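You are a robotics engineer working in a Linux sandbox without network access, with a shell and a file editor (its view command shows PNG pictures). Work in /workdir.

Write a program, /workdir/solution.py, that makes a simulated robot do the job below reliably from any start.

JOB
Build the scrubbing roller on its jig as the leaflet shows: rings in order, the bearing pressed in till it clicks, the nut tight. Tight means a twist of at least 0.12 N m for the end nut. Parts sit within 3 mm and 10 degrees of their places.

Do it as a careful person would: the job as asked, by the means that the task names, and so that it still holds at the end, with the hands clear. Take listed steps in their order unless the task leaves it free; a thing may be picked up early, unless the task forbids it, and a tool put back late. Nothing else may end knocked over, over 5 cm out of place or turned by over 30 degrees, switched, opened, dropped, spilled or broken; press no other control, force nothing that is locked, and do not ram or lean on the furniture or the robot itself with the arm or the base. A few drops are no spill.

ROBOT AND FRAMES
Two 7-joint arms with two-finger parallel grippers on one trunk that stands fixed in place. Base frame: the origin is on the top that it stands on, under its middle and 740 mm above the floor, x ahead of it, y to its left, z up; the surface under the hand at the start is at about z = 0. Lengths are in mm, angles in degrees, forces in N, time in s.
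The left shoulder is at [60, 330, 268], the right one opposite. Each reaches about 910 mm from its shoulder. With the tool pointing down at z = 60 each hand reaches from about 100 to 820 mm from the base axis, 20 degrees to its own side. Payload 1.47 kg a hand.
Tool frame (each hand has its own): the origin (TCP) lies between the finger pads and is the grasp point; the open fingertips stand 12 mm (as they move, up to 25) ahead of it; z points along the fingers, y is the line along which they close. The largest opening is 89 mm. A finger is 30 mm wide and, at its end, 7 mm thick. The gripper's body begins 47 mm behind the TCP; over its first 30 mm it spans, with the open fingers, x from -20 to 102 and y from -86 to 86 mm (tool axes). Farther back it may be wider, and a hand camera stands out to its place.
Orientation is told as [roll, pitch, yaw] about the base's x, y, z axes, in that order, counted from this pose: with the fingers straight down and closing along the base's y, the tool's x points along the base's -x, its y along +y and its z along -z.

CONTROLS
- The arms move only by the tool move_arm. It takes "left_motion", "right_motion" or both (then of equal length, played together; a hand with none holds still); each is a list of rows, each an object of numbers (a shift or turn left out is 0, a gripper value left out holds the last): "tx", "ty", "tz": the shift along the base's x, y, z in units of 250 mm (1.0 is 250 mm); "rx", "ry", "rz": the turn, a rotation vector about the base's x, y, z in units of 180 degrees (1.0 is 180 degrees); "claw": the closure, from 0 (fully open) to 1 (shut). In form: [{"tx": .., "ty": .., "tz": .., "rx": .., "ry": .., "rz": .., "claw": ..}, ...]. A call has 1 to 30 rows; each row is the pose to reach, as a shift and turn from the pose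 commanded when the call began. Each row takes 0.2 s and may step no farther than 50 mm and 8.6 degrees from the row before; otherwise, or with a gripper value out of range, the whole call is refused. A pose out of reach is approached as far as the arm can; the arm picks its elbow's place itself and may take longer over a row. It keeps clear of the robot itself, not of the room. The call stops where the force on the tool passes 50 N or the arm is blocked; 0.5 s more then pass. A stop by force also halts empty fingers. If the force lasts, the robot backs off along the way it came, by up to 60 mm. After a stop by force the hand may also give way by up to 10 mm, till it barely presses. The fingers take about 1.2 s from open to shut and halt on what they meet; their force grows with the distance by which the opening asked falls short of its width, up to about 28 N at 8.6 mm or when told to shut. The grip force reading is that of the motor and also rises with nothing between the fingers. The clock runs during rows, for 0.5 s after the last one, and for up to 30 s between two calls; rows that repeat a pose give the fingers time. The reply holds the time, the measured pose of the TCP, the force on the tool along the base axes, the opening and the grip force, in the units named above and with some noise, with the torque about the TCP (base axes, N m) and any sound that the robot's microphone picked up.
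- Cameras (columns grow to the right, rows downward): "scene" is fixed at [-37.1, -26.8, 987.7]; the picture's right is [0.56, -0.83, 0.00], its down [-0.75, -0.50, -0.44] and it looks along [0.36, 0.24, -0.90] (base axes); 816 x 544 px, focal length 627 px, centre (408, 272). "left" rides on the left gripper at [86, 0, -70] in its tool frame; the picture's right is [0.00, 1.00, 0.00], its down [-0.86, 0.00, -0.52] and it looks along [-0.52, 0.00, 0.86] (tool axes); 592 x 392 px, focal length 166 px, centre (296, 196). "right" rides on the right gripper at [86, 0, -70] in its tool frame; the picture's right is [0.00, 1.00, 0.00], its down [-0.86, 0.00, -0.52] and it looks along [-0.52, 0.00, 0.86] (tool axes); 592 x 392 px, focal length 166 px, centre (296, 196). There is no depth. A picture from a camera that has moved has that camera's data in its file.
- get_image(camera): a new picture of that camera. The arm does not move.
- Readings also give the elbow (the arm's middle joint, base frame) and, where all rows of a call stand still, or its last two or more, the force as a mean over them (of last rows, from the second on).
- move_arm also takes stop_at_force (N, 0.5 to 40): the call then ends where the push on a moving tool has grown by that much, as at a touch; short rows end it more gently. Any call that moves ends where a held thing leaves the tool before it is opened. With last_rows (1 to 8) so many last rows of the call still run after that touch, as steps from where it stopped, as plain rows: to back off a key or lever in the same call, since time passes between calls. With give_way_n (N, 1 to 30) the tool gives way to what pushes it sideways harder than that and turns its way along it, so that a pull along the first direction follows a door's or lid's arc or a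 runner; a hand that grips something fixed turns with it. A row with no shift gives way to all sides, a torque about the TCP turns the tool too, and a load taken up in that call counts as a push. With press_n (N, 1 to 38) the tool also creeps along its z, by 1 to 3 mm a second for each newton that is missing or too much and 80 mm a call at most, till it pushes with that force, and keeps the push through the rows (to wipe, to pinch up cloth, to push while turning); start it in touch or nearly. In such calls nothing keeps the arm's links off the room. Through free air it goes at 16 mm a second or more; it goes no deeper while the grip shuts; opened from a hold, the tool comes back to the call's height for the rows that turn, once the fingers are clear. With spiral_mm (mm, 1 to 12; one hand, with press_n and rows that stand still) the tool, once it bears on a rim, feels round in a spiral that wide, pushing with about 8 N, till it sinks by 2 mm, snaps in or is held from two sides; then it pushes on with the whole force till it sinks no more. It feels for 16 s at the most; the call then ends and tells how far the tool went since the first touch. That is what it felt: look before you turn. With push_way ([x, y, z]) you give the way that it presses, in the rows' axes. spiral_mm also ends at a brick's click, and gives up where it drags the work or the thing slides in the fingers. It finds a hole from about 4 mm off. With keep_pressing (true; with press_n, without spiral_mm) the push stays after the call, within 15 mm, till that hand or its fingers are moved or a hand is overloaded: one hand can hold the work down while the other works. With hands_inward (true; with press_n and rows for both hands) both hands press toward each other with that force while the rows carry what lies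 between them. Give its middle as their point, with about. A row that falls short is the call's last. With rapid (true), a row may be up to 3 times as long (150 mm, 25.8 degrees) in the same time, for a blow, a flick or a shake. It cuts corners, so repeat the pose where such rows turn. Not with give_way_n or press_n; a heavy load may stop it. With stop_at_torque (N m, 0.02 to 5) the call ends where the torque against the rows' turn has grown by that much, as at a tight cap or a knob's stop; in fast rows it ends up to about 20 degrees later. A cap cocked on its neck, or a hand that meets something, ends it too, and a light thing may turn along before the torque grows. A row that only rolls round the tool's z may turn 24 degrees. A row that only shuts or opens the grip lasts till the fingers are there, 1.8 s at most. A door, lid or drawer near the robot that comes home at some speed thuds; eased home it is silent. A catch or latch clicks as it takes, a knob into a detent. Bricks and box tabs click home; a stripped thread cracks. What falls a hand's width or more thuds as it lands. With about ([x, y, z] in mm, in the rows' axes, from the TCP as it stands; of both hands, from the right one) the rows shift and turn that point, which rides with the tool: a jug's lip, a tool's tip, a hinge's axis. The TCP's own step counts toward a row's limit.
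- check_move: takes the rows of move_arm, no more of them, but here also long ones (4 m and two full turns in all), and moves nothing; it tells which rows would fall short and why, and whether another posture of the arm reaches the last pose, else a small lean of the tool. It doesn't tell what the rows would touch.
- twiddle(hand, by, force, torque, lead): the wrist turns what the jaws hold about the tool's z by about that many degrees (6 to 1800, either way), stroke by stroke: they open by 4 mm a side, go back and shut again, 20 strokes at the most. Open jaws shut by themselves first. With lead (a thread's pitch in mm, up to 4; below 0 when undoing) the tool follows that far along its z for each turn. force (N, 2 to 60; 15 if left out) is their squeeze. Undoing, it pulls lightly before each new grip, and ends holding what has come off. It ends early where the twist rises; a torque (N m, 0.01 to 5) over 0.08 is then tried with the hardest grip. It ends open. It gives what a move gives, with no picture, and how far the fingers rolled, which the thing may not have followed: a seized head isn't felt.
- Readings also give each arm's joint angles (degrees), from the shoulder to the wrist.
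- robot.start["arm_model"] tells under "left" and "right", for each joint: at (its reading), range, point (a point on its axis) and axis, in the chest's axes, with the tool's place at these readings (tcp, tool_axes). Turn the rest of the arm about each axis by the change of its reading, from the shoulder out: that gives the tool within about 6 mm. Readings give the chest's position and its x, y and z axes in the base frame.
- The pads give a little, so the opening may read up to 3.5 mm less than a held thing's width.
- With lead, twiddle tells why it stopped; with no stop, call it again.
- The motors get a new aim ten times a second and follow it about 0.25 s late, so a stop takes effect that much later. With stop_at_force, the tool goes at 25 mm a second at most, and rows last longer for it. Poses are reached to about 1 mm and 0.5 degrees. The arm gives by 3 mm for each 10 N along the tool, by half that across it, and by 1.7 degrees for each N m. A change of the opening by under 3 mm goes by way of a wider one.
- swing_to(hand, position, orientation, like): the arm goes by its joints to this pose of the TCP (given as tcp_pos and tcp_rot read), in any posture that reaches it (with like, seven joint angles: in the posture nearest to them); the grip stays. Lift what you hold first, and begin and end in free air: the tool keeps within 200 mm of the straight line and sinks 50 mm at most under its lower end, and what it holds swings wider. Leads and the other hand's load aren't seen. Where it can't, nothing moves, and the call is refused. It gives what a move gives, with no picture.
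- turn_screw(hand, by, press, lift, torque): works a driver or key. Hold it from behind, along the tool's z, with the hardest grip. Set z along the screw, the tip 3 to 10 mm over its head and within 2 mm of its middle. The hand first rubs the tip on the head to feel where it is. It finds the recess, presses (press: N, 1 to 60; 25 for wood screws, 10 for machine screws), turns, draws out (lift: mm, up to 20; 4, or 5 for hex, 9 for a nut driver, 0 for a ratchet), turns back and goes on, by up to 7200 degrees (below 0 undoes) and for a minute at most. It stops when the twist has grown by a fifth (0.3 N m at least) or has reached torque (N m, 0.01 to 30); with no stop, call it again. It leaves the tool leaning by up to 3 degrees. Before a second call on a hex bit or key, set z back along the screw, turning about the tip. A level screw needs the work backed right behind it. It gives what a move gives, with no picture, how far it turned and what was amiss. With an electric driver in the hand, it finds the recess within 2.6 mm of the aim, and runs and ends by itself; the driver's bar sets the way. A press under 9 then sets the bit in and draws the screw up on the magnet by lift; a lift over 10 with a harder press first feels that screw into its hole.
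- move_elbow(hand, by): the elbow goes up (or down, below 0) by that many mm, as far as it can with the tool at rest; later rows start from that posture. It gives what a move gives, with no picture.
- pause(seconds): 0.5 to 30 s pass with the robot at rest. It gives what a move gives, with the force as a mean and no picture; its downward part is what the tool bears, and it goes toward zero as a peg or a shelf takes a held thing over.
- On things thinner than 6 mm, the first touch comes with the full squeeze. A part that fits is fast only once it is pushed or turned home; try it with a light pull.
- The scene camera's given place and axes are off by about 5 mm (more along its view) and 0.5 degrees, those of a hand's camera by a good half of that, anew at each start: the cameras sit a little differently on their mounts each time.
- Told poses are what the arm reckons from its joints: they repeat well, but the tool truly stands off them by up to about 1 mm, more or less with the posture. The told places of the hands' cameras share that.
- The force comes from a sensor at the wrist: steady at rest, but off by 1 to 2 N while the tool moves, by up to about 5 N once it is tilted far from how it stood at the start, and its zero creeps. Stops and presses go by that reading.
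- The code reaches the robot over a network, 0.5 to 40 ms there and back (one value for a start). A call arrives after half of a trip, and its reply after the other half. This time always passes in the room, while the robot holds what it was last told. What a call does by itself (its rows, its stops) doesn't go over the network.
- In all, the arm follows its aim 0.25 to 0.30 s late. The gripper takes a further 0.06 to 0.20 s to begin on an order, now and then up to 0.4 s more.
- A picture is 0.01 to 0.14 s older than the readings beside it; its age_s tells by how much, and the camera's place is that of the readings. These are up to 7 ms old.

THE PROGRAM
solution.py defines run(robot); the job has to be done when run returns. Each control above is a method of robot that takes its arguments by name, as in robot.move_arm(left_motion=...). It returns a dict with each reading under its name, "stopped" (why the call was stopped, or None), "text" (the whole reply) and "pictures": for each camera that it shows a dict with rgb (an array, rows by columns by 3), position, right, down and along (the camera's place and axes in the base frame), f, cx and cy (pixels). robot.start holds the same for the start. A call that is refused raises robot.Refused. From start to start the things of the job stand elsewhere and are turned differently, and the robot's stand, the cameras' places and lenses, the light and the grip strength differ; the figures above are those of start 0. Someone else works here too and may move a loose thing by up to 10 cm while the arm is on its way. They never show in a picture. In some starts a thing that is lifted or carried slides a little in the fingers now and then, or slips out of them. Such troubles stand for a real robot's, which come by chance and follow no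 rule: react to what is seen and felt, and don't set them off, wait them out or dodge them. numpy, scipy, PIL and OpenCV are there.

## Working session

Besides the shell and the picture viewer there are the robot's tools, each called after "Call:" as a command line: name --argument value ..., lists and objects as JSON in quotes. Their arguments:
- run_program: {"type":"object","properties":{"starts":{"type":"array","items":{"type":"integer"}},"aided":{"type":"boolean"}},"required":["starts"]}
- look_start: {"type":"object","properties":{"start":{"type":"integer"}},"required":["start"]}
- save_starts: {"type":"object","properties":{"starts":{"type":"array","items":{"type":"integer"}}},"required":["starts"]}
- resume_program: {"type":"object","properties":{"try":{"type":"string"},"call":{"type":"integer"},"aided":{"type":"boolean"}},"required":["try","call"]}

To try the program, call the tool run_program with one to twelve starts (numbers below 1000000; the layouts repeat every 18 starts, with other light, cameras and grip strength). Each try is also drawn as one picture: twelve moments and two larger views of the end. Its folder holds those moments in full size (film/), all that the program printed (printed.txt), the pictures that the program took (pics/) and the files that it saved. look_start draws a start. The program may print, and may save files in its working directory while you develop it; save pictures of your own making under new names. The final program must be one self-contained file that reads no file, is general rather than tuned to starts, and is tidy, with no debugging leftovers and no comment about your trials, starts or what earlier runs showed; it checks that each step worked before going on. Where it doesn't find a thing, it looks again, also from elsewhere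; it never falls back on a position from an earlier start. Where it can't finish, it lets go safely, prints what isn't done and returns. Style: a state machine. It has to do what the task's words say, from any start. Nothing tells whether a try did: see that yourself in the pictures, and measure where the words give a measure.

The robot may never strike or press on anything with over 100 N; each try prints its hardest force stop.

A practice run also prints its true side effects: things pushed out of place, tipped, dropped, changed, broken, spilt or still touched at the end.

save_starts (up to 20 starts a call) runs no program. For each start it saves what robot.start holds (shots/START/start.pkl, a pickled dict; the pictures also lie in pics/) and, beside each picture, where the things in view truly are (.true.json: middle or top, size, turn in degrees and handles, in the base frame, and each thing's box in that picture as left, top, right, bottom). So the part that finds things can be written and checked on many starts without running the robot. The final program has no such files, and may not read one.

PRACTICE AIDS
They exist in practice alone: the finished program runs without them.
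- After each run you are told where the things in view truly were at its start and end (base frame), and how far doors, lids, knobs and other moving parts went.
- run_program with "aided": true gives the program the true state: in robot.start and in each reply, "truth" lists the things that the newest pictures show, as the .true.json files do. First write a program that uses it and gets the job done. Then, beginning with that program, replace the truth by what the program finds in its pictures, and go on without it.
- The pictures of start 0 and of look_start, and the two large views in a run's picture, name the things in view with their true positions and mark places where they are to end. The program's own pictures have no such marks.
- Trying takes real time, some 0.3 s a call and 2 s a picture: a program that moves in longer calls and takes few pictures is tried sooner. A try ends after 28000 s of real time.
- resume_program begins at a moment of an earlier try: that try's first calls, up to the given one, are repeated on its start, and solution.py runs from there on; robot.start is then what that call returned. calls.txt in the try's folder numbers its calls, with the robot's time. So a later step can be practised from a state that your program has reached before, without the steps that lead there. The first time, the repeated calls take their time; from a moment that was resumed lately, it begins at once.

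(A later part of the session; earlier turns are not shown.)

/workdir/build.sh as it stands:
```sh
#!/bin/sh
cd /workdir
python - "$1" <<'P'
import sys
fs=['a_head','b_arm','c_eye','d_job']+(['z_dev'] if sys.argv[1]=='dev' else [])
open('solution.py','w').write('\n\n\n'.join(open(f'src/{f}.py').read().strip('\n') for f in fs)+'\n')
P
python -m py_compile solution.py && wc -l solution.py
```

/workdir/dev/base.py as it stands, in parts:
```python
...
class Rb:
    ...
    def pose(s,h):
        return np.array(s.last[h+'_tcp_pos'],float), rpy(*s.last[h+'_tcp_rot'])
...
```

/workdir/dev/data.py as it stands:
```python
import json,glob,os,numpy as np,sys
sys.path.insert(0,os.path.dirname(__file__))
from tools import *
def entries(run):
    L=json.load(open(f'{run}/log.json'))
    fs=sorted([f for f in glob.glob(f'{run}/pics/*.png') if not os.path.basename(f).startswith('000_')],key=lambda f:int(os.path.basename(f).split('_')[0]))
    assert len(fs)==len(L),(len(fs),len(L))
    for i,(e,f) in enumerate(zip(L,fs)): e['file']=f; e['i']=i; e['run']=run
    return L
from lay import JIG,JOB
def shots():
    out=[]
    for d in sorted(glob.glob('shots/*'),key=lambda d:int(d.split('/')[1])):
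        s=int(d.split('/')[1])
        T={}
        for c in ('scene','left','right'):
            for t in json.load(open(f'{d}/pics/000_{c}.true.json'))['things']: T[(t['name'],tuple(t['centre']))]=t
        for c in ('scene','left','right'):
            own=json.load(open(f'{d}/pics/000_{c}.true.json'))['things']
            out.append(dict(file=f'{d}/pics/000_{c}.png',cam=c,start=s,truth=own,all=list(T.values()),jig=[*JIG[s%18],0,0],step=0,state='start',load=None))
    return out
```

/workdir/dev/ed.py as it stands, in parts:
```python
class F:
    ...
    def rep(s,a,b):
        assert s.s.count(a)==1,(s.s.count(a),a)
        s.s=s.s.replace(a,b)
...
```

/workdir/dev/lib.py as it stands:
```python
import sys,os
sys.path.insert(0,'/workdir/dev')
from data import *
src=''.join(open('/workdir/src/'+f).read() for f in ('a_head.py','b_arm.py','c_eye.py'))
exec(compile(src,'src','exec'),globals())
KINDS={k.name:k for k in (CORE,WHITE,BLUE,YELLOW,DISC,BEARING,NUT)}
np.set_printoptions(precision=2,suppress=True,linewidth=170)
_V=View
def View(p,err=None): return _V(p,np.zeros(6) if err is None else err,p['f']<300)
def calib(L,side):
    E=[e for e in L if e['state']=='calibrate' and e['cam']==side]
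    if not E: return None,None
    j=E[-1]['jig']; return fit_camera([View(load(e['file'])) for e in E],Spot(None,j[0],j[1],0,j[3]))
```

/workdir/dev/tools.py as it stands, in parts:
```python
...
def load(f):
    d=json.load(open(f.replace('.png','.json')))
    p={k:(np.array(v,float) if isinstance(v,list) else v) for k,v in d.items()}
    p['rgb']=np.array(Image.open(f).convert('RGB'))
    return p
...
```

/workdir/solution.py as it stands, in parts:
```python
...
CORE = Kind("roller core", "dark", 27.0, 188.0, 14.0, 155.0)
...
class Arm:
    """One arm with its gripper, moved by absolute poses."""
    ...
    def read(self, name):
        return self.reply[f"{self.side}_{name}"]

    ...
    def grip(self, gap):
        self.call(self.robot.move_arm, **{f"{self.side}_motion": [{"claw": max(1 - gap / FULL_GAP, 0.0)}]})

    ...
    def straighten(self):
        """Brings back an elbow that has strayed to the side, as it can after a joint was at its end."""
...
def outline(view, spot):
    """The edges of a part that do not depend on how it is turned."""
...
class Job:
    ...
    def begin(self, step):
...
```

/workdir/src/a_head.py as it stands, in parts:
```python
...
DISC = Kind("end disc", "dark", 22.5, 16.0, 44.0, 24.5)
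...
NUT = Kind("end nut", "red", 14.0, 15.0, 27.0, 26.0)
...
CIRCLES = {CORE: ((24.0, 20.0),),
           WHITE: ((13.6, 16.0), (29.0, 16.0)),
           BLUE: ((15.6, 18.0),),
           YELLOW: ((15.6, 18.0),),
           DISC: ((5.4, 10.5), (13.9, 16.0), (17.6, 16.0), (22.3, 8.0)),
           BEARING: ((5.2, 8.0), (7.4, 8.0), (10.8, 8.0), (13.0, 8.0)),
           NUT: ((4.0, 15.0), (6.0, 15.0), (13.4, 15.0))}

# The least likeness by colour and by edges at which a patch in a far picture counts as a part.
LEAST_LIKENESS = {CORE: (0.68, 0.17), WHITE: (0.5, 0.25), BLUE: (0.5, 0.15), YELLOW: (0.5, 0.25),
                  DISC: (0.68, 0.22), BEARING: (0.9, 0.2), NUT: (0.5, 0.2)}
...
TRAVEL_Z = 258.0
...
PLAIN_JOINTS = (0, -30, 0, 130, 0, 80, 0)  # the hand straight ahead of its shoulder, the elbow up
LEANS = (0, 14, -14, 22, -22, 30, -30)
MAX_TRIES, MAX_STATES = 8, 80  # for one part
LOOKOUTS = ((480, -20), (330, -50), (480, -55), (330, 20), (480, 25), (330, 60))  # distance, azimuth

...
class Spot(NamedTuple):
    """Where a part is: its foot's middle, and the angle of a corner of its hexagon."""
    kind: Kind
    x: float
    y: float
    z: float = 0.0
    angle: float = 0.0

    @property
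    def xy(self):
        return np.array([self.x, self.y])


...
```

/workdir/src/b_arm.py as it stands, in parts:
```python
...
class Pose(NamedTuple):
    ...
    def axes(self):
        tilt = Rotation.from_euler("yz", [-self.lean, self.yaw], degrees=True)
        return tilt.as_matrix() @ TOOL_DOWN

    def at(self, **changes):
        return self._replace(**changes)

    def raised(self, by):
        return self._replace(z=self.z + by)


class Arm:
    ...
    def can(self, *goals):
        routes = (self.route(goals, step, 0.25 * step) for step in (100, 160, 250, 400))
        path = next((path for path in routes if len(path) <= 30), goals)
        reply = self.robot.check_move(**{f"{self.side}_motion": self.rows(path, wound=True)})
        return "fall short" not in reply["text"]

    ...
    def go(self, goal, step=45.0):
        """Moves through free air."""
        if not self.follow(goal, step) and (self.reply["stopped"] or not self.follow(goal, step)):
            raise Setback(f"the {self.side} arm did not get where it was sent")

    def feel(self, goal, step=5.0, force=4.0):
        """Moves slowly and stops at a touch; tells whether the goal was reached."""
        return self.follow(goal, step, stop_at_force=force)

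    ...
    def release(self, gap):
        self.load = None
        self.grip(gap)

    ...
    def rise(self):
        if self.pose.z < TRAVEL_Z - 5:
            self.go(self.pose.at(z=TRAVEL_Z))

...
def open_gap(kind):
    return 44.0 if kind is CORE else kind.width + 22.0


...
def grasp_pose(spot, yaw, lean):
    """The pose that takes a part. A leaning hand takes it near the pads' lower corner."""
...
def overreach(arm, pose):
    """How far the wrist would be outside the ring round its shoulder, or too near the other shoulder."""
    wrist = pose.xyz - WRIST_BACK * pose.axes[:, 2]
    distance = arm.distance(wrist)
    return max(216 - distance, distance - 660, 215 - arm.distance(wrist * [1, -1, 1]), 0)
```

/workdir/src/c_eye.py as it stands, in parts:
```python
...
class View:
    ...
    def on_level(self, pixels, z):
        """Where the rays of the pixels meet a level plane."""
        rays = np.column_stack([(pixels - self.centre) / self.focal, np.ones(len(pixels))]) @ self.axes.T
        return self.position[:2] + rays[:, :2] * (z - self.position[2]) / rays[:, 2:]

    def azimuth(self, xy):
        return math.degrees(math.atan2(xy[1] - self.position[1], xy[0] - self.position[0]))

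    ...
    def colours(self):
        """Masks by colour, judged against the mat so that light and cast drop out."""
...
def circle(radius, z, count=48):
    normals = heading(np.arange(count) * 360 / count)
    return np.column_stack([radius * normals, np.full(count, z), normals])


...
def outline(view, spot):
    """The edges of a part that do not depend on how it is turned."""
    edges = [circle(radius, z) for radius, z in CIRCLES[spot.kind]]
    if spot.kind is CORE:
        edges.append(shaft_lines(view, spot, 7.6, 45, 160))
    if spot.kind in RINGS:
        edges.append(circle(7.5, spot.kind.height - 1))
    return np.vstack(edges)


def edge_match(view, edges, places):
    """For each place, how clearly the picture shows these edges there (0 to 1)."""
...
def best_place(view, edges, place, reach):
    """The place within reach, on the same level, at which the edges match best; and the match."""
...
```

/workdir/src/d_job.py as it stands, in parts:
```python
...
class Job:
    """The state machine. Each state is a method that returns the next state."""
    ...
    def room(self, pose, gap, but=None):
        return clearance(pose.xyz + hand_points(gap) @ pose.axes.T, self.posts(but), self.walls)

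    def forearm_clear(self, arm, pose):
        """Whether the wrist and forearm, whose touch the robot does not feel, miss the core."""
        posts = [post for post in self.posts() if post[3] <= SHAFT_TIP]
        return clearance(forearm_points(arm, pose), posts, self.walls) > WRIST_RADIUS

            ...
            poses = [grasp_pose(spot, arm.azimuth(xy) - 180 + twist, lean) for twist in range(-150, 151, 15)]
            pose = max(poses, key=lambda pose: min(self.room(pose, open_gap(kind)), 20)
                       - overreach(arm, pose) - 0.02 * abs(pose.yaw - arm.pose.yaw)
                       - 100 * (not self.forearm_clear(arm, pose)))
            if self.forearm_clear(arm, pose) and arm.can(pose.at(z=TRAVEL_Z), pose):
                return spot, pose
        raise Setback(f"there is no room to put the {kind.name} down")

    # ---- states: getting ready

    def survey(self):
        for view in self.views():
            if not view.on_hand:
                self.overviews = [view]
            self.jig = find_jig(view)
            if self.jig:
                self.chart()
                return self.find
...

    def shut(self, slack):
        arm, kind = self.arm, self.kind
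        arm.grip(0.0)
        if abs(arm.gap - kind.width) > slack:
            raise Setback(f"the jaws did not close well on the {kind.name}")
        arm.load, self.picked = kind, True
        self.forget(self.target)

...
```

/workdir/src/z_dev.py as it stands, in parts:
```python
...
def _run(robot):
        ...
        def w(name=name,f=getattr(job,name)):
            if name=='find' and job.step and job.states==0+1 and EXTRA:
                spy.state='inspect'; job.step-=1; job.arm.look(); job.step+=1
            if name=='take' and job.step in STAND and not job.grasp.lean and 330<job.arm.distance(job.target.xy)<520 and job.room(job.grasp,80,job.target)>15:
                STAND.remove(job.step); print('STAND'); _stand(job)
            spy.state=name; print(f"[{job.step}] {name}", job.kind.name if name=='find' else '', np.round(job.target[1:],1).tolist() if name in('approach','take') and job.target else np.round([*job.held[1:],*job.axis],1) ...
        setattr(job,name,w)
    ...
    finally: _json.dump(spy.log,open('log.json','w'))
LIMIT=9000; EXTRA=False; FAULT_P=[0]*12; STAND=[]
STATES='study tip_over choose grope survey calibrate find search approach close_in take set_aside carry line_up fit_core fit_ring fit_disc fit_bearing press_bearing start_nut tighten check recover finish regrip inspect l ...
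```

View /tmp/n1.png

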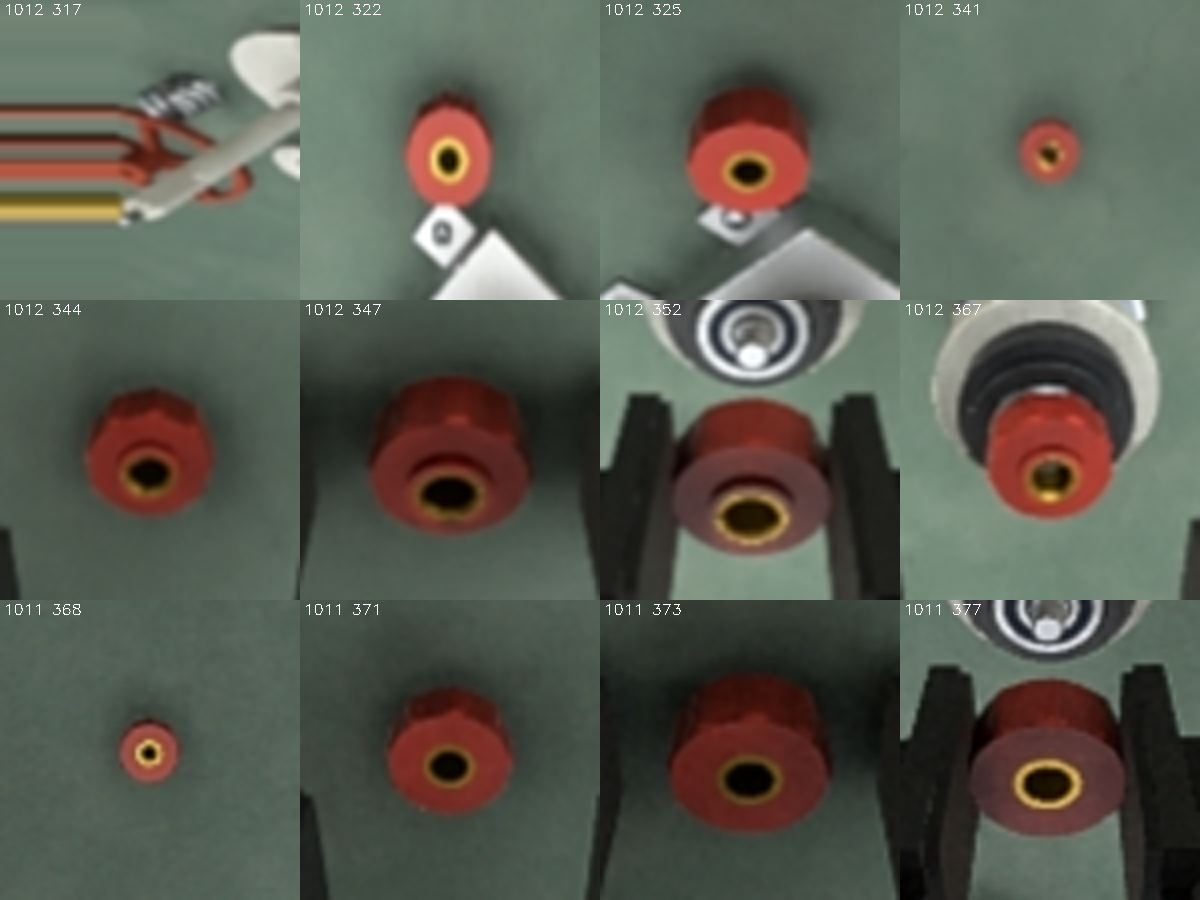

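```bash
cd /workdir && for r in runs/*; do f=$r/printed.txt; [ -f $r/dev.txt ] && f=$r/dev.txt; if [ -f $f ] && ! grep -q "FAULT" $f; then grep -h "slipped out" $f | sed "s|^|$r |"; fi; done | awk '{print $1,$4,$5,$6}' | head -60; ls -d runs/* | wc -l; sed -n 255,300p runs/030_start1012/calls.txt | tr '\n' ';' | cut -c1-1500
```

```text
runs/022_start42 blue brush ring
runs/025_start49 yellow brush ring
runs/025_start49 blue brush ring
runs/025_start49 climbing ring slipped
runs/025_start51 blue brush ring
runs/025_start51 blue brush ring
runs/025_start51 blue brush ring
runs/025_start51 blue brush ring
runs/030_start1009 climbing ring slipped
runs/030_start1012 end nut slipped
runs/030_start1014 yellow brush ring
runs/030_start1014 climbing ring slipped
70
255 519.2 s check_move;256 520.4 s move_arm;257 522.9 s move_arm;258 523.0 s get_image;259 531.3 s move_arm;260 531.4 s get_image;261 533.6 s move_arm;262 533.6 s get_image;263 535.2 s move_arm;264 538.0 s move_arm;265 542.3 s move_arm;266 542.4 s get_image;267 543.9 s move_arm;268 547.6 s move_arm;269 548.8 s move_arm;270 549.5 s move_arm;271 550.9 s move_arm;272 553.1 s move_arm;273 553.8 s move_arm;274 555.2 s move_arm;275 555.2 s get_image;276 556.0 s move_arm;277 556.2 s check_move;278 557.0 s move_arm;279 559.4 s move_arm;280 559.4 s get_image;281 560.6 s move_arm;282 566.8 s move_arm;283 566.9 s get_image;284 567.6 s move_arm;285 571.6 s move_arm;286 573.0 s move_arm;287 574.8 s move_arm;288 574.8 s check_move;289 576.3 s move_arm;290 577.9 s move_arm;291 577.9 s get_image;292 579.8 s move_elbow;293 582.3 s move_arm;294 583.5 s swing_to;295 583.5 s check_move;296 584.2 s move_arm;297 586.2 s move_arm;298 586.2 s get_image;299 587.4 s move_arm;300 595.6 s move_arm;
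```

```bash
cd /workdir && cat > /tmp/n2.py <<'E'
import sys; sys.path.insert(0,'dev')
from lib import *
def edges(cs): return np.vstack([circle(r,z) for r,z in cs])
def m(v,cs,xy,z=0,reach=8): return best_place(v,edges(cs),np.array([*xy,z],float),reach)
def where(v):
    lab,n=ndimage.label(v.colours['red']>0.5); sz=np.bincount(lab.ravel()); sz[0]=0
    r,c=ndimage.center_of_mass(lab==sz.argmax()); return v.on_level(np.array([[c,r]]),11)[0]
for f in [f'runs/030_start1012/pics/{n}_left.png' for n in (325,344,347)]+[f'runs/030_start1011/pics/{n}_left.png' for n in (371,373)]:
    v=View(load(f)); xy=where(v)
    p,q=m(v,CIRCLES[NUT],xy); print(f[-22:],'up',round(q,2),end=' | ')
    for z in (10,11,12,13,14): print(z,round(m(v,((4,15),(6,15),(13.4,z)),xy)[1],2),end='  ')
    p,_=m(v,((4,15),(6,15)),xy)
    print('| rim height',[round(float(edge_match(v,circle(13.4,z),p[None])[0]),2) for z in range(9,18)])
    print('   radii',[round(float(edge_match(v,circle(r,15),p[None])[0]),2) for r in np.arange(3,8,.5)])
E
python /tmp/n2.py
```

```text
1012/pics/325_left.png up 0.61 | 10 0.51  11 0.55  12 0.58  13 0.59  14 0.6  | rim height [0.22, 0.22, 0.25, 0.33, 0.46, 0.54, 0.56, 0.51, 0.42]
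   radii [0.8, 0.8, 0.78, 0.71, 0.59, 0.49, 0.47, 0.45, 0.39, 0.31]
1012/pics/344_left.png up 0.53 | 10 0.52  11 0.52  12 0.53  13 0.54  14 0.54  | rim height [0.29, 0.32, 0.37, 0.41, 0.44, 0.44, 0.41, 0.35, 0.28]
   radii [0.65, 0.7, 0.7, 0.64, 0.55, 0.54, 0.48, 0.36, 0.22, 0.21]
1012/pics/347_left.png up 0.5 | 10 0.49  11 0.5  12 0.53  13 0.55  14 0.53  | rim height [0.24, 0.24, 0.28, 0.35, 0.41, 0.33, 0.24, 0.16, 0.11]
   radii [0.58, 0.68, 0.71, 0.67, 0.54, 0.5, 0.52, 0.47, 0.39, 0.25]
1011/pics/371_left.png up 0.58 | 10 0.49  11 0.52  12 0.54  13 0.57  14 0.58  | rim height [0.22, 0.25, 0.31, 0.39, 0.47, 0.52, 0.52, 0.5, 0.41]
   radii [0.77, 0.81, 0.8, 0.75, 0.6, 0.4, 0.41, 0.38, 0.27, 0.17]
1011/pics/373_left.png up 0.55 | 10 0.46  11 0.47  12 0.48  13 0.51  14 0.54  | rim height [0.18, 0.18, 0.2, 0.24, 0.32, 0.42, 0.47, 0.39, 0.22]
   radii [0.7, 0.78, 0.78, 0.72, 0.48, 0.35, 0.41, 0.31, 0.19, 0.09]
```

```bash
cd /workdir && cat dev/ed.py dev/brief.sh; cat > /tmp/e.py <<'E'
import sys; sys.path.insert(0,'dev')
from ed import F
with F('a_head') as f:
    f.rep('''           NUT: ((4.0, 15.0), (6.0, 15.0), (13.4, 15.0))}
''','''           NUT: ((4.0, 15.0), (6.0, 15.0), (13.4, 15.0))}
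FLIPPED_CIRCLES = {DISC: ((7.5, 15.5), (22.3, 16.0)),
                   NUT: ((4.0, 15.0), (6.0, 15.0), (13.4, 13.0))}
''')
    f.rep('''LEANS = (0, 14, -14, 22, -22, 30, -30)
''','''LEANS = (0, 14, -14, 22, -22, 30, -30)
QUARTER_TURN = (-55, 35)  # the leans at which a part is taken and laid down to turn it on its side
''')
    f.rep('''    angle: float = 0.0

''','''    angle: float = 0.0
    flipped: bool = False

''')
with F('c_eye') as f:
    f.rep('''    edges = [circle(radius, z) for radius, z in CIRCLES[spot.kind]]
''','''    edges = [circle(radius, z) for radius, z in (FLIPPED_CIRCLES if spot.flipped else CIRCLES)[spot.kind]]
''')
with F('d_job') as f:
    f.rep('''    # ---- states: getting ready
''','''    def plan_quarter_turn(self, spot):
        """A yaw at which the hand has room to tip a part over where it lies; None if there is none."""
        arm = self.arm
        for twist in sorted(range(-150, 151, 15), key=abs):
            take, lay = (grasp_pose(spot, arm.azimuth(spot.xy) - 180 + twist, lean) for lean in QUARTER_TURN)
            if (all(self.room(pose, open_gap(spot.kind), spot) > 10 and self.forearm_clear(arm, pose)
                    and not overreach(arm, pose) for pose in (take, lay))
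                    and arm.can(take.at(z=TRAVEL_Z), take, lay)):
                return take.yaw
        return None

    # ---- states: getting ready
''')
    f.rep('''    def shut(self, slack):
''','''    def turn_over(self):
        """Rights a part that lies upside down, by two quarter turns; first moves it if there is no room."""
        arm, kind, spot = self.arm, self.kind, self.target
        yaw = self.plan_quarter_turn(spot)
        if yaw is None:
            self.shut(slack=3.5)
            return self.set_aside
        arm.rise()
        arm.go(grasp_pose(spot, yaw, QUARTER_TURN[0]).at(z=TRAVEL_Z))
        for middle in (kind.height / 2, kind.radius):
            take = grasp_pose(spot._replace(z=max(middle - 12, 0)), yaw, QUARTER_TURN[0])
            lay = grasp_pose(spot, yaw, QUARTER_TURN[1])
            x, y, _ = (*spot.xy, middle) - lay.axes @ take.axes.T @ ((*spot.xy, middle) - take.xyz)
            lay = lay.at(x=x, y=y)
            arm.go(take.raised(45))
            arm.feel(take, step=10)
            self.shut(slack=3.5)
            arm.go(take.raised(40))
            arm.go(lay.raised(40))
            arm.feel(lay, step=3)
            arm.release(open_gap(kind))
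            arm.go(arm.pose.raised(50))
        self.picked = False
        self.target = Spot(kind, *spot.xy)
        self.put_downs.append(self.target)
        arm.rise()
        return self.approach

    def shut(self, slack):
''')
with F('z_dev') as f:
    f.rep('''            spy.state=name;''','''            if name=='take' and job.step in FLIP and not job.grasp.lean:
                print('FLIP'); spy.state='flip'; nxt=Job.turn_over(job)
                if nxt==job.approach: FLIP.remove(job.step)
                return nxt
            spy.state=name;''')
    f.rep("STAND=[]","STAND=[]; FLIP=[]")
    f.rep("STATES='","STATES='turn_over ")
    f.rep("np.round(job.target[1:],1)","np.round(job.target[1:6],1)")
E
python /tmp/e.py && grep -n "" src/z_dev.py | tail -5 | cut -c1-200
```

```text
class F:
    def __init__(s,n): s.n='/workdir/src/'+n+'.py'; s.s=open(s.n).read()
    def __enter__(s): return s
    def __exit__(s,t,*a):
        if t is None: open(s.n,'w').write(s.s)
    def rep(s,a,b):
        assert s.s.count(a)==1,(s.s.count(a),a)
        s.s=s.s.replace(a,b)
    def cut(s,a,b,new):
        i=s.s.index(a); j=s.s.index(b,i); s.s=s.s[:i]+new+s.s[j:]
#!/bin/sh
# brief.sh run : the notable lines of a dev log
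grep -n -E "^Setback|^Giv|Error|Trace|search|set_aside|grope|inspect|recover|left the tool|fit_|start_nut|press_n|check: |pic#.*\[\(|check  |snap|FAULT|crack|twist" $1/dev.txt | cut -c1-${2:-170} | sed 's/the force on the tool changed.*//'
70:        setattr(job,name,w)
71:    try: job.run()
72:    finally: _json.dump(spy.log,open('log.json','w'))
73:LIMIT=9000; EXTRA=False; FAULT_P=[0]*12; STAND=[]; FLIP=[]
74:STATES='turn_over study tip_over choose grope survey calibrate find search approach close_in take set_aside carry line_up fit_core fit_ring fit_disc fit_bearing press_bearing start_nut tighten chec
```

```bash
cd /workdir && cat > /tmp/e.py <<'E'
import sys; sys.path.insert(0,'dev')
from ed import F
with F('c_eye') as f:
    f.rep('''    """The exact place and angle of a part near a spot, from a close picture; None if it is not there."""
    place, match = best_place(view, outline(view, spot), np.array(spot[1:4], float), reach)
    if match < (0.21 if spot.kind is CORE else 0.32):
        return None
    spot = Spot(spot.kind, *place)
''','''    """The exact place, angle and side of a part near a spot, from a close picture; None if it is not there."""
    fits = [(*best_place(view, outline(view, spot._replace(flipped=side)), np.array(spot[1:4], float), reach), side)
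            for side in {False, spot.kind in FLIPPED_CIRCLES}]
    place, match, flipped = max(fits, key=lambda fit: fit[1])
    if match < (0.21 if spot.kind is CORE else 0.32):
        return None
    spot = Spot(spot.kind, *place, flipped=flipped)
''')
E
python /tmp/e.py && ./build.sh dev && cat >> solution.py <<'E'
_orig_run=Job.run
def _exp(self):
    state=self.survey; todo=[9,9,11,11]
    while state:
        try:
            nxt=state()
            if self.step==0 and nxt==self.approach: self.begin(9); nxt=self.find
            if nxt==self.take and not self.grasp.lean:
                print('SEEN flipped',self.target.flipped,[(t['name'],t['centre'],t['tilt']) for t in self.robot.get_image(camera=self.arm.side)['truth'] if t['name']==self.kind.name])
                if not todo or todo[0]!=self.step:
                    self.arm.rise()
                    if not todo: return
                    self.begin(todo[0]); nxt=self.find
                else:
                    nxt=self.turn_over()
                    if nxt==self.approach: todo.pop(0)
            state=nxt
        except (Setback,self.robot.Refused) as t:
            print('Setback',t); self.tries+=1; state=self.recover
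            if self.tries>2:
                self.arm.rise(); todo=[x for x in todo if x!=self.step]
                if not todo: return
                self.begin(todo[0])
Job.run=_exp
E
cp solution.py /tmp/exp1.py; tail -24 solution.py > /tmp/exp_tail.py; head -2 /tmp/exp_tail.py
```

```text
1494 solution.py
_orig_run=Job.run
def _exp(self):
```

Call:
run_program --starts '[300,301,303]' --aided true

```text
start 300: the program ran to its end; ended at 586 s after 291 calls; force stops 0; side effects: none; picture: runs/031_start300/film.png
truly, at the start (base frame, mm): roller core middle [496.0, -31.0, 94.0], turned -119.0 degrees; climbing ring middle [365.0, 327.0, 8.0], turned 121.0 degrees; blue brush ring middle [265.0, 420.0, 9.0], turned 106.0 degrees; yellow brush ring middle [184.0, 218.0, 9.0], turned -63.0 degrees; blue brush ring middle [317.0, -134.0, 9.0], turned 168.0 degrees; yellow brush ring middle [225.0, 101.0, 9.0], turned 114.0 degrees; blue brush ring middle [470.0, 376.0, 9.0], turned -35.0 degrees; climbing ring middle [469.0, -173.0, 8.0], turned 142.0 degrees; end disc middle [509.0, 200.0, 8.0], turned 106.0 degrees; roller bearing middle [497.0, 298.0, 4.0], turned -30.0 degrees; end nut middle [426.0, 242.0, 8.0], turned -26.0 degrees; roller leaflet middle [664.0, 200.0, 133.0], turned -90.0 degrees; carton of skimmer baskets middle [655.0, -200.0, 70.0], turned -94.0 degrees; carton of backwash hose middle [655.0, 650.0, 40.0], turned -92.0 degrees
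truly, at the end (base frame, mm): roller core middle [496.0, -31.0, 94.0], turned -119.0 degrees; climbing ring middle [365.0, 327.0, 8.0], turned 121.0 degrees; yellow brush ring middle [184.0, 218.0, 9.0], turned -63.0 degrees; blue brush ring middle [317.0, -134.0, 9.0], turned 168.0 degrees; yellow brush ring middle [225.0, 102.0, 9.0], turned 114.0 degrees; blue brush ring middle [470.0, 376.0, 9.0], turned -35.0 degrees; climbing ring middle [469.0, -173.0, 8.0], turned 142.0 degrees; end disc middle [380.0, -23.0, 8.0], turned 81.0 degrees; end nut middle [275.0, 19.0, 8.0], turned 26.0 degrees
Setback the jaws did not close well on the end nut
Setback the jaws did not close well on the end nut
Setback the jaws did not close well on the end nut

start 301: the program ran to its end; ended at 400 s after 199 calls; force stops 0; side effects: none; picture: runs/031_start301/film.png
truly, at the start (base frame, mm): roller core middle [390.0, -350.0, 94.0], turned -41.0 degrees; climbing ring middle [251.0, -262.0, 8.0], turned 68.0 degrees; blue brush ring middle [154.0, -17.0, 9.0], turned -60.0 degrees; yellow brush ring middle [242.0, 108.0, 9.0], turned 53.0 degrees; blue brush ring middle [420.0, -17.0, 9.0], turned 35.0 degrees; blue brush ring middle [502.0, -435.0, 9.0], turned 17.0 degrees; yellow brush ring middle [153.0, -261.0, 9.0], turned -60.0 degrees; blue brush ring middle [276.0, -87.0, 9.0], turned 135.0 degrees; climbing ring middle [160.0, -147.0, 8.0], turned 18.0 degrees; end disc middle [251.0, 9.0, 8.0], turned -159.0 degrees; roller bearing middle [522.0, 12.0, 4.0], turned -77.0 degrees; end nut middle [299.0, -481.0, 8.0], turned 20.0 degrees; roller leaflet middle [665.0, -196.0, 133.0], turned -91.0 degrees; carton of skimmer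 baskets middle [655.0, -600.0, 70.0], turned -94.0 degrees; carton of backwash hose middle [655.0, 250.0, 40.0], turned -92.0 degrees
truly, at the end (base frame, mm): roller core middle [390.0, -350.0, 94.0], turned -41.0 degrees; climbing ring middle [251.0, -262.0, 8.0], turned 68.0 degrees; blue brush ring middle [149.0, -15.0, 9.0], turned -61.0 degrees; yellow brush ring middle [242.0, 108.0, 9.0], turned 53.0 degrees; blue brush ring middle [420.0, -17.0, 9.0], turned 35.0 degrees; blue brush ring middle [502.0, -435.0, 9.0], turned 17.0 degrees; yellow brush ring middle [153.0, -261.0, 9.0], turned -60.0 degrees; blue brush ring middle [276.0, -87.0, 9.0], turned 135.0 degrees; climbing ring middle [160.0, -147.0, 8.0], turned 18.0 degrees; end disc middle [352.0, 48.0, 8.0], turned -12.0 degrees; roller bearing middle [522.0, 12.0, 4.0], turned -77.0 degrees; end nut middle [296.0, -477.0, 8.0], turned 31.0 degrees; thrust collar middle [235.0, 588.0, 4.0], turned -90.0 degrees; spider gasket middle [275.0, 695.0, 9.0], turned -70.0 degrees; valve rotor middle [290.0, 490.0, 50.0], turned -60.0 degrees; carton of skimmer baskets middle [655.0, -600.0, 70.0], turned -94.0 degrees
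Setback the end disc slipped out of the hand
Setback the end disc is not under the hand
Setback the jaws did not close well on the end disc

start 303: the program ran to its end; ended at 503 s after 248 calls; force stops 0; side effects: none; picture: runs/031_start303/film.png
truly, at the start (base frame, mm): roller core middle [444.0, -112.0, 94.0], turned -80.0 degrees; climbing ring middle [178.0, -106.0, 8.0], turned -56.0 degrees; blue brush ring middle [181.0, -236.0, 9.0], turned 14.0 degrees; yellow brush ring middle [206.0, 436.0, 9.0], turned -108.0 degrees; blue brush ring middle [173.0, 214.0, 9.0], turned 103.0 degrees; blue brush ring middle [278.0, -20.0, 9.0], turned 167.0 degrees; yellow brush ring middle [397.0, -23.0, 9.0], turned -94.0 degrees; blue brush ring middle [454.0, 334.0, 9.0], turned 75.0 degrees; climbing ring middle [394.0, 215.0, 8.0], turned 178.0 degrees; end disc middle [481.0, 50.0, 8.0], turned -73.0 degrees; roller bearing middle [223.0, 106.0, 4.0], turned -127.0 degrees; end nut middle [513.0, -84.0, 8.0], turned 131.0 degrees; roller leaflet middle [664.0, 100.0, 133.0], turned -90.0 degrees; carton of skimmer baskets middle [655.0, -300.0, 70.0], turned -94.0 degrees; carton of backwash hose middle [655.0, 550.0, 40.0], turned -92.0 degrees
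truly, at the end (base frame, mm): roller core middle [444.0, -112.0, 94.0], turned -80.0 degrees; climbing ring middle [178.0, -106.0, 8.0], turned -56.0 degrees; blue brush ring middle [181.0, -236.0, 9.0], turned 14.0 degrees; yellow brush ring middle [206.0, 436.0, 9.0], turned -108.0 degrees; blue brush ring middle [173.0, 214.0, 9.0], turned 103.0 degrees; blue brush ring middle [278.0, -20.0, 9.0], turned 167.0 degrees; yellow brush ring middle [397.0, -23.0, 9.0], turned -94.0 degrees; blue brush ring middle [454.0, 334.0, 9.0], turned 75.0 degrees; climbing ring middle [394.0, 215.0, 8.0], turned 178.0 degrees; end disc middle [316.0, -122.0, 8.0], turned 52.0 degrees; roller bearing middle [223.0, 106.0, 4.0], turned -127.0 degrees; end nut middle [281.0, -219.0, 8.0], turned 166.0 degrees; valve rotor middle [290.0, 790.0, 50.0], turned -60.0 degrees; thrust collar middle [235.0, 888.0, 4.0], turned -90.0 degrees; carton of skimmer baskets middle [655.0, -300.0, 70.0], turned -94.0 degrees
Setback the left arm did not get where it was sent
```

```bash
cd /workdir && for s in 300 301 303; do echo == $s; grep -E "SEEN|Setback|turn_over|set_aside|check:" runs/031_start$s/dev.txt | cut -c1-170; done; grep -n -B22 "Setback" runs/031_start300/dev.txt | head -24 | cut -c1-170
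```

```text
== 300
SEEN flipped False [('end disc', [509.0, 200.0, 8.0], 0)]
[9] turn_over   
[9] set_aside   
SEEN flipped False [('end disc', [440.0, 59.0, 8.0], 0)]
[9] turn_over   
[9] set_aside   
SEEN flipped False [('end disc', [380.0, -21.0, 8.0], 0)]
[9] turn_over   
SEEN flipped True [('end disc', [382.0, -20.0, 8.0], 180)]
[9] turn_over   
SEEN flipped False [('end disc', [380.0, -23.0, 8.0], 0)]
[11] set_aside   
SEEN flipped False [('end nut', [440.0, 58.0, 8.0], 0)]
[11] turn_over   
[11] set_aside   
SEEN flipped False [('end nut', [301.0, 39.0, 8.0], 0)]
[11] turn_over   
SEEN flipped True [('end nut', [300.0, 35.0, 8.0], 180)]
[11] turn_over   
Setback the jaws did not close well on the end nut
SEEN flipped True [('end nut', [273.0, 37.0, 8.0], 180)]
[11] turn_over   
Setback the jaws did not close well on the end nut
SEEN flipped False [('end nut', [248.0, 33.0, 8.0], 0)]
[11] turn_over   
Setback the jaws did not close well on the end nut
== 301
SEEN flipped False [('end disc', [251.0, 9.0, 8.0], 0)]
[9] turn_over   
Setback the end disc slipped out of the hand
SEEN flipped True [('end disc', [201.0, -36.0, 8.0], 180)]
[9] turn_over   
[9] set_aside   
Setback the end disc is not under the hand
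SEEN flipped True [('end disc', [383.0, 27.0, 8.0], 180)]
[9] turn_over   
Setback the jaws did not close well on the end disc
SEEN flipped False [('end nut', [299.0, -481.0, 8.0], 0)]
[11] turn_over   
SEEN flipped True [('end nut', [299.0, -479.0, 8.0], 180)]
[11] turn_over   
SEEN flipped False [('end nut', [296.0, -477.0, 8.0], 0)]
== 303
SEEN flipped False [('end disc', [481.0, 50.0, 8.0], 0)]
[9] turn_over   
[9] set_aside   
SEEN flipped False [('end disc', [320.0, -121.0, 8.0], 0)]
[9] turn_over   
SEEN flipped True []
[9] turn_over   
SEEN flipped False [('end disc', [316.0, -122.0, 8.0], 0)]
Setback the left arm did not get where it was sent
SEEN flipped False [('end nut', [513.0, -84.0, 8.0], 0)]
[11] turn_over   
[11] set_aside   
SEEN flipped False [('end nut', [360.0, -201.0, 8.0], 0)]
[11] turn_over   
[11] set_aside   
SEEN flipped False [('end nut', [281.0, -221.0, 8.0], 0)]
[11] turn_over   
SEEN flipped True [('end nut', [283.0, -219.0, 8.0], 180)]
[11] turn_over   
SEEN flipped False [('end nut', [281.0, -219.0, 8.0], 0)]
249-    446 l [297.3, 32.0, 258.0] [-0.3, -0.1, 129.5] F [-0.4, -0.1, -0.2] gap 49.0 J3 37  {'stop_at_force': 4.0} 
250-    454 l [297.4, 31.6, 65.2] [-0.2, -0.1, 129.6] F [-0.4, -0.3, 0.1] gap 49.0 J3 45  {'stop_at_force': 5} 
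251-    pic#44 left 
252-    455 l [300.4, 33.2, 66.0] [-0.2, 0.0, 129.6] F [-0.8, -0.3, -0.4] gap 49.0 J3 45  {'stop_at_force': 4.0} 
253-    457 l [300.1, 33.8, 26.1] [-0.2, -0.1, 129.6] F [-0.5, -0.2, -0.4] gap 49.0 J3 40  {'stop_at_force': 5} 
254-    pic#45 left 
255-    pic#46 left 
256-SEEN flipped True [('end nut', [300.0, 35.0, 8.0], 180)]
257-[11] turn_over   
258-    459 l [299.4, 33.5, 257.9] [0.0, 0.0, 129.5] F [0.2, -0.3, -0.2] gap 49.0 J3 38   
259-    461 l [287.5, 35.7, 257.8] [0.5, 55.0, 174.5] F [-0.5, -0.2, -0.8] gap 49.0 J3 69   
260-    464 l [287.4, 35.2, 72.9] [0.5, 54.9, 174.4] F [-0.3, -0.4, -0.2] gap 49.0 J3 100   
261-    466 l [288.1, 35.2, 27.7] [0.4, 54.9, 174.3] F [-0.6, -0.2, -0.3] gap 49.0 J3 112  {'stop_at_force': 4.0} 
262-    468 l [288.1, 35.2, 27.8] [0.4, 54.8, 174.3] F [-0.6, -0.6, -0.3] gap 27.5 J3 112   
263-    468 l [288.0, 35.3, 67.7] [0.4, 54.8, 174.4] F [-0.3, -0.5, -0.6] gap 27.5 J3 102   
264-    471 l [320.2, 32.1, 69.9] [0.2, -35.3, 174.2] F [-0.2, -0.3, -0.4] gap 27.5 J3 49   
265-    475 l [320.1, 31.7, 30.4] [0.2, -35.1, 174.2] F [-0.2, -0.1, -0.3] gap 27.5 J3 46  {'stop_at_force': 4.0} 
266-    476 l [320.1, 31.6, 30.4] [0.2, -35.1, 173.7] F [-0.1, 0.2, -0.5] gap 49.0 J3 46   
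267-    477 l [320.5, 31.8, 80.5] [0.2, -35.0, 173.7] F [-0.4, -0.4, -0.1] gap 49.0 J3 49   
268-    480 l [287.7, 36.2, 74.7] [-0.1, 55.3, 174.3] F [-0.5, -0.1, -0.7] gap 49.0 J3 102   
269-    482 l [287.7, 35.0, 29.7] [-0.1, 55.2, 174.2] F [-0.3, -0.5, -0.2] gap 49.0 J3 114  {'stop_at_force': 4.0} 
270-    484 l [287.6, 34.9, 29.8] [-0.1, 55.2, 174.2] F [-0.6, -0.3, -0.3] gap 0.0 J3 114   
271:Setback the jaws did not close well on the end nut
--
```

```bash
cd /workdir && grep -n -E "45[5-9]\.[0-9] s" runs/031_start300/calls.txt; grep -A16 -B1 "turn_over" runs/031_start301/dev.txt | head -24 | cut -c1-190; grep -B6 "did not get" runs/031_start303/dev.txt | cut -c1-250
```

```text
218:218 457.1 s move_arm
219:219 457.1 s get_image
220:220 457.2 s get_image
221:221 457.3 s check_move
222:222 459.1 s move_arm
SEEN flipped False [('end disc', [251.0, 9.0, 8.0], 0)]
[9] turn_over   
    135 l [250.6, 9.6, 257.4] [0.1, -0.2, 106.1] F [-0.1, 0.2, -0.2] gap 66.0 J3 8   
    138 l [257.3, 19.1, 258.2] [-0.5, 54.9, 60.7] F [-0.3, 1.2, -0.1] gap 66.0 J3 -44   
    139 l [256.7, 19.5, 72.0] [-0.2, 55.2, 60.5] F [0.3, 1.4, 0.2] gap 66.0 J3 -106   
    142 l [257.1, 19.5, 27.2] [-0.2, 55.0, 60.7] F [-0.2, 1.5, 0.3] gap 66.0 J3 -116  {'stop_at_force': 4.0} 
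    144 l [257.0, 19.6, 27.2] [-0.2, 55.0, 60.7] F [-0.3, 1.5, 0.4] gap 43.2 J3 -116   
    145 l [256.4, 19.3, 67.3] [-0.3, 55.0, 60.6] F [-0.7, 1.4, 0.0] gap 43.2 J3 -107   
    148 l [241.7, -7.1, 69.3] [-0.2, -35.2, 61.0] F [-0.5, 0.0, 0.4] gap 43.2 J3 -41   
    151 l [241.9, -7.5, 34.5] [-0.2, -35.1, 60.9] F [-0.9, 0.2, 1.3] gap 43.2 J3 -38  {'stop_at_force': 4.0} ['stopped in row 14 (left hand): the force on the tool changed by as much as was 
    152 l [241.9, -7.5, 34.4] [-0.2, -35.1, 60.9] F [-0.4, -0.2, 0.4] gap 65.5 J3 -38   
    153 l [242.1, -7.8, 84.5] [0.2, -35.1, 60.6] F [-0.7, -0.3, 0.0] gap 65.5 J3 -40   
    156 l [256.1, 20.2, 81.9] [0.3, 55.3, 61.0] F [-0.1, 1.1, -0.1] gap 65.5 J3 -96   
    159 l [256.6, 19.1, 37.3] [0.3, 55.2, 61.0] F [-0.2, 1.5, 0.1] gap 65.5 J3 -108  {'stop_at_force': 4.0} 
    160 l [257.0, 19.6, 37.4] [0.2, 55.0, 60.9] F [0.0, 1.2, 0.4] gap 44.7 J3 -108   
    161 l [256.5, 19.5, 77.6] [0.2, 54.9, 60.9] F [-0.2, 1.5, -0.2] gap 44.7 J3 -97   
    164 l [245.9, 0.7, 71.0] [0.0, -11.8, 60.5] F [-1.6, -0.6, 0.0] gap 0.0 J3 -45   ['stopped in row 11 (left hand): the held thing left the tool; the commanded pose is now the measured one
Setback the end disc slipped out of the hand
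--
SEEN flipped True [('end disc', [201.0, -36.0, 8.0], 180)]
[9] turn_over   
    196 l [200.4, -35.8, 24.1] [0.2, 0.1, 155.7] F [-0.5, 0.4, 0.0] gap 44.7 J3 41   
[9] set_aside   
    198 l [200.5, -35.5, 258.0] [0.0, 0.1, 155.7] F [-0.1, 0.5, -0.3] gap 44.7 J3 40   
[11] approach  [505.0, -88.6, 0.0, 0.0, 0.0] 
    278 r [173.9, -640.2, 329.2] [-0.2, -0.3, 110.0] F [0.2, -0.3, -0.1] gap 65.9 J3 -19   
    279 l [173.0, 639.8, 329.8] [-0.1, 0.1, -110.2] F [-0.2, 0.2, -0.2] gap 48.9 J3 -42   
    285 l [570.6, 79.2, 268.5] [0.1, 0.2, 26.6] F [0.0, -0.2, -0.3] gap 48.9 J3 -103   
    286 l [517.8, -64.0, 259.9] [-0.1, 0.3, -7.2] F [-0.2, 0.1, -0.6] gap 48.9 J3 -92   
    287 l [518.1, -64.8, 259.9] [-0.5, 0.0, -7.7] F [-0.1, 0.2, 0.0] gap 48.9 J3 -91   
Setback the left arm did not get where it was sent
```

```bash
cd /workdir && ./build.sh >/dev/null && cat >> solution.py <<'E'
def run(robot):
    arm=Arm(robot,'left'); kind=NUT; spot=Spot(NUT,300.2,33.8); yaw=174.4
    def T(tag):
        for c in ('left','scene'):
            t=[(t['centre'],t['tilt'],t['yaw']) for t in robot.get_image(camera=c)['truth'] if t['name']==kind.name]
            if t: break
        print(tag,t,arm.read('tcp_pos'),arm.gap)
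    arm.rise()
    arm.go(grasp_pose(spot, yaw, QUARTER_TURN[0]).at(z=TRAVEL_Z))
    for middle in (kind.height / 2,):
            take = grasp_pose(spot._replace(z=max(middle - 12, 0)), yaw, QUARTER_TURN[0])
            lay = grasp_pose(spot, yaw, QUARTER_TURN[1])
            x, y, _ = (*spot.xy, middle) - lay.axes @ take.axes.T @ ((*spot.xy, middle) - take.xyz)
            lay = lay.at(x=x, y=y)
            arm.go(take.raised(45))
            arm.feel(take, step=10); T('down')
            arm.grip(0); T('shut')
            arm.go(take.raised(40)); T('lifted')
            arm.go(lay.raised(40)); T('turned')
            arm.feel(lay, step=3); T('laid')
            arm.release(open_gap(kind)); T('open')
            arm.go(arm.pose.raised(50)); T('up')
E
```

```text
(no output)
```

Call:
resume_program --try "031_start300" --call 220 --aided true

```text
start 300: the program crashed; ended at 467 s after 4 calls; force stops 0; side effects: none; picture: runs/032_start300/film.png
truly, at the start (base frame, mm): roller core middle [496.0, -31.0, 94.0], turned -119.0 degrees; climbing ring middle [365.0, 327.0, 8.0], turned 121.0 degrees; blue brush ring middle [265.0, 420.0, 9.0], turned 106.0 degrees; yellow brush ring middle [184.0, 218.0, 9.0], turned -63.0 degrees; blue brush ring middle [317.0, -134.0, 9.0], turned 168.0 degrees; yellow brush ring middle [225.0, 101.0, 9.0], turned 114.0 degrees; blue brush ring middle [470.0, 376.0, 9.0], turned -35.0 degrees; climbing ring middle [469.0, -173.0, 8.0], turned 142.0 degrees; end disc middle [509.0, 200.0, 8.0], turned 106.0 degrees; roller bearing middle [497.0, 298.0, 4.0], turned -30.0 degrees; end nut middle [426.0, 242.0, 8.0], turned -26.0 degrees; roller leaflet middle [664.0, 200.0, 133.0], turned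 -90.0 degrees; carton of skimmer baskets middle [655.0, -200.0, 70.0], turned -94.0 degrees; carton of backwash hose middle [655.0, 650.0, 40.0], turned -92.0 degrees
truly, at the end (base frame, mm): roller core middle [496.0, -31.0, 94.0], turned -119.0 degrees; climbing ring middle [365.0, 327.0, 8.0], turned 121.0 degrees; blue brush ring middle [265.0, 420.0, 9.0], turned 106.0 degrees; yellow brush ring middle [184.0, 218.0, 9.0], turned -63.0 degrees; blue brush ring middle [317.0, -134.0, 9.0], turned 168.0 degrees; yellow brush ring middle [225.0, 101.0, 9.0], turned 114.0 degrees; blue brush ring middle [470.0, 376.0, 9.0], turned -35.0 degrees; climbing ring middle [469.0, -173.0, 8.0], turned 142.0 degrees; end disc middle [380.0, -23.0, 8.0], turned 81.0 degrees; roller bearing middle [497.0, 298.0, 4.0], turned -30.0 degrees; end nut middle [300.0, 35.0, 8.0], turned 157.0 degrees; roller leaflet middle [664.0, 200.0, 133.0], turned -90.0 degrees
Traceback (most recent call last):
  File "solution.py", line 1429, in run
    arm.go(grasp_pose(spot, yaw, QUARTER_TURN[0]).at(z=TRAVEL_Z))
    ~~~~~~^^^^^^^^^^^^^^^^^^^^^^^^^^^^^^^^^^^^^^^^^^^^^^^^^^^^^^^
  File "solution.py", line 245, in go
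    raise Setback(f"the {self.side} arm did not get where it was sent")
<run_path>.Setback: the left arm did not get where it was sent
```

```bash
cd /workdir && sed -i 's/yaw=174.4/yaw=-185.6/' solution.py
```

```text
(no output)
```

Call:
resume_program --try "031_start300" --call 220 --aided true

```text
start 300: the program ran to its end; ended at 477 s after 17 calls; force stops 0; side effects: none; picture: runs/033_start300/film.png
truly, at the start (base frame, mm): roller core middle [496.0, -31.0, 94.0], turned -119.0 degrees; climbing ring middle [365.0, 327.0, 8.0], turned 121.0 degrees; blue brush ring middle [265.0, 420.0, 9.0], turned 106.0 degrees; yellow brush ring middle [184.0, 218.0, 9.0], turned -63.0 degrees; blue brush ring middle [317.0, -134.0, 9.0], turned 168.0 degrees; yellow brush ring middle [225.0, 101.0, 9.0], turned 114.0 degrees; blue brush ring middle [470.0, 376.0, 9.0], turned -35.0 degrees; climbing ring middle [469.0, -173.0, 8.0], turned 142.0 degrees; end disc middle [509.0, 200.0, 8.0], turned 106.0 degrees; roller bearing middle [497.0, 298.0, 4.0], turned -30.0 degrees; end nut middle [426.0, 242.0, 8.0], turned -26.0 degrees; roller leaflet middle [664.0, 200.0, 133.0], turned -90.0 degrees; carton of skimmer baskets middle [655.0, -200.0, 70.0], turned -94.0 degrees; carton of backwash hose middle [655.0, 650.0, 40.0], turned -92.0 degrees
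truly, at the end (base frame, mm): roller core middle [496.0, -31.0, 94.0], turned -119.0 degrees; climbing ring middle [365.0, 327.0, 8.0], turned 121.0 degrees; blue brush ring middle [265.0, 420.0, 9.0], turned 106.0 degrees; yellow brush ring middle [184.0, 218.0, 9.0], turned -63.0 degrees; blue brush ring middle [115.0, 440.0, 9.0], turned 174.0 degrees; blue brush ring middle [317.0, -134.0, 9.0], turned 168.0 degrees; yellow brush ring middle [225.0, 101.0, 9.0], turned 114.0 degrees; blue brush ring middle [470.0, 376.0, 9.0], turned -35.0 degrees; climbing ring middle [469.0, -173.0, 8.0], turned 142.0 degrees; end disc middle [380.0, -23.0, 8.0], turned 81.0 degrees; roller bearing middle [497.0, 298.0, 4.0], turned -30.0 degrees; end nut middle [265.0, 43.0, 8.0], turned 146.0 degrees; roller leaflet middle [664.0, 200.0, 133.0], turned -90.0 degrees; carton of skimmer baskets middle [655.0, -200.0, 70.0], turned -94.0 degrees
down [([300.0, 35.0, 8.0], 180, 157.0)] [287.9, 34.9, 27.7] 49.0
shut [([300.0, 34.0, 8.0], 180, 157.0)] [287.9, 34.9, 27.7] 27.5
lifted [([299.0, 34.0, 48.0], 180, 157.0)] [287.1, 35.4, 67.9] 27.5
turned [([300.0, 34.0, 58.0], 90, 84.0)] [320.0, 31.9, 70.2] 27.5
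laid [([300.0, 33.0, 18.0], 90, 85.0)] [320.4, 31.6, 30.3] 27.5
open [([265.0, 43.0, 8.0], 180, 146.0)] [320.4, 31.6, 30.3] 49.0
up [([265.0, 43.0, 8.0], 180, 146.0)] [320.1, 32.1, 80.2] 49.0
```

```bash
cd /workdir && cat > /tmp/e.py <<'E'
import sys; sys.path.insert(0,'dev')
from ed import F
with F('a_head') as f:
    f.rep("QUARTER_TURN = (-55, 35)","QUARTER_TURN = (-62, 28)")
with F('b_arm') as f:
    f.rep('''        """Brings back an elbow that has strayed to the side, as it can after a joint was at its end."""
        if abs(self.read("joint angles")[2]) < 45:
''','''        """Brings back an elbow that has strayed to the side, as it can after a joint was at its end."""
        if abs(self.read("joint angles")[2]) < limit:
''')
    f.rep("def straighten(self):","def straighten(self, limit=45):")
with F('d_job') as f:
    f.rep("arm.feel(lay, step=3)","arm.feel(lay.raised(-2), step=2, force=3)")
    f.rep('''        self.put_downs.append(self.target)
        arm.rise()
''','''        self.put_downs.append(self.target)
        arm.straighten(limit=0)
''')
E
python /tmp/e.py; ./build.sh dev; cat /tmp/exp_tail.py >> solution.py; sed -i 's/todo=\[9,9,11,11\]/todo=[9,9,9,9,11,11,11,11]/' solution.py
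```

```text
1494 solution.py
```

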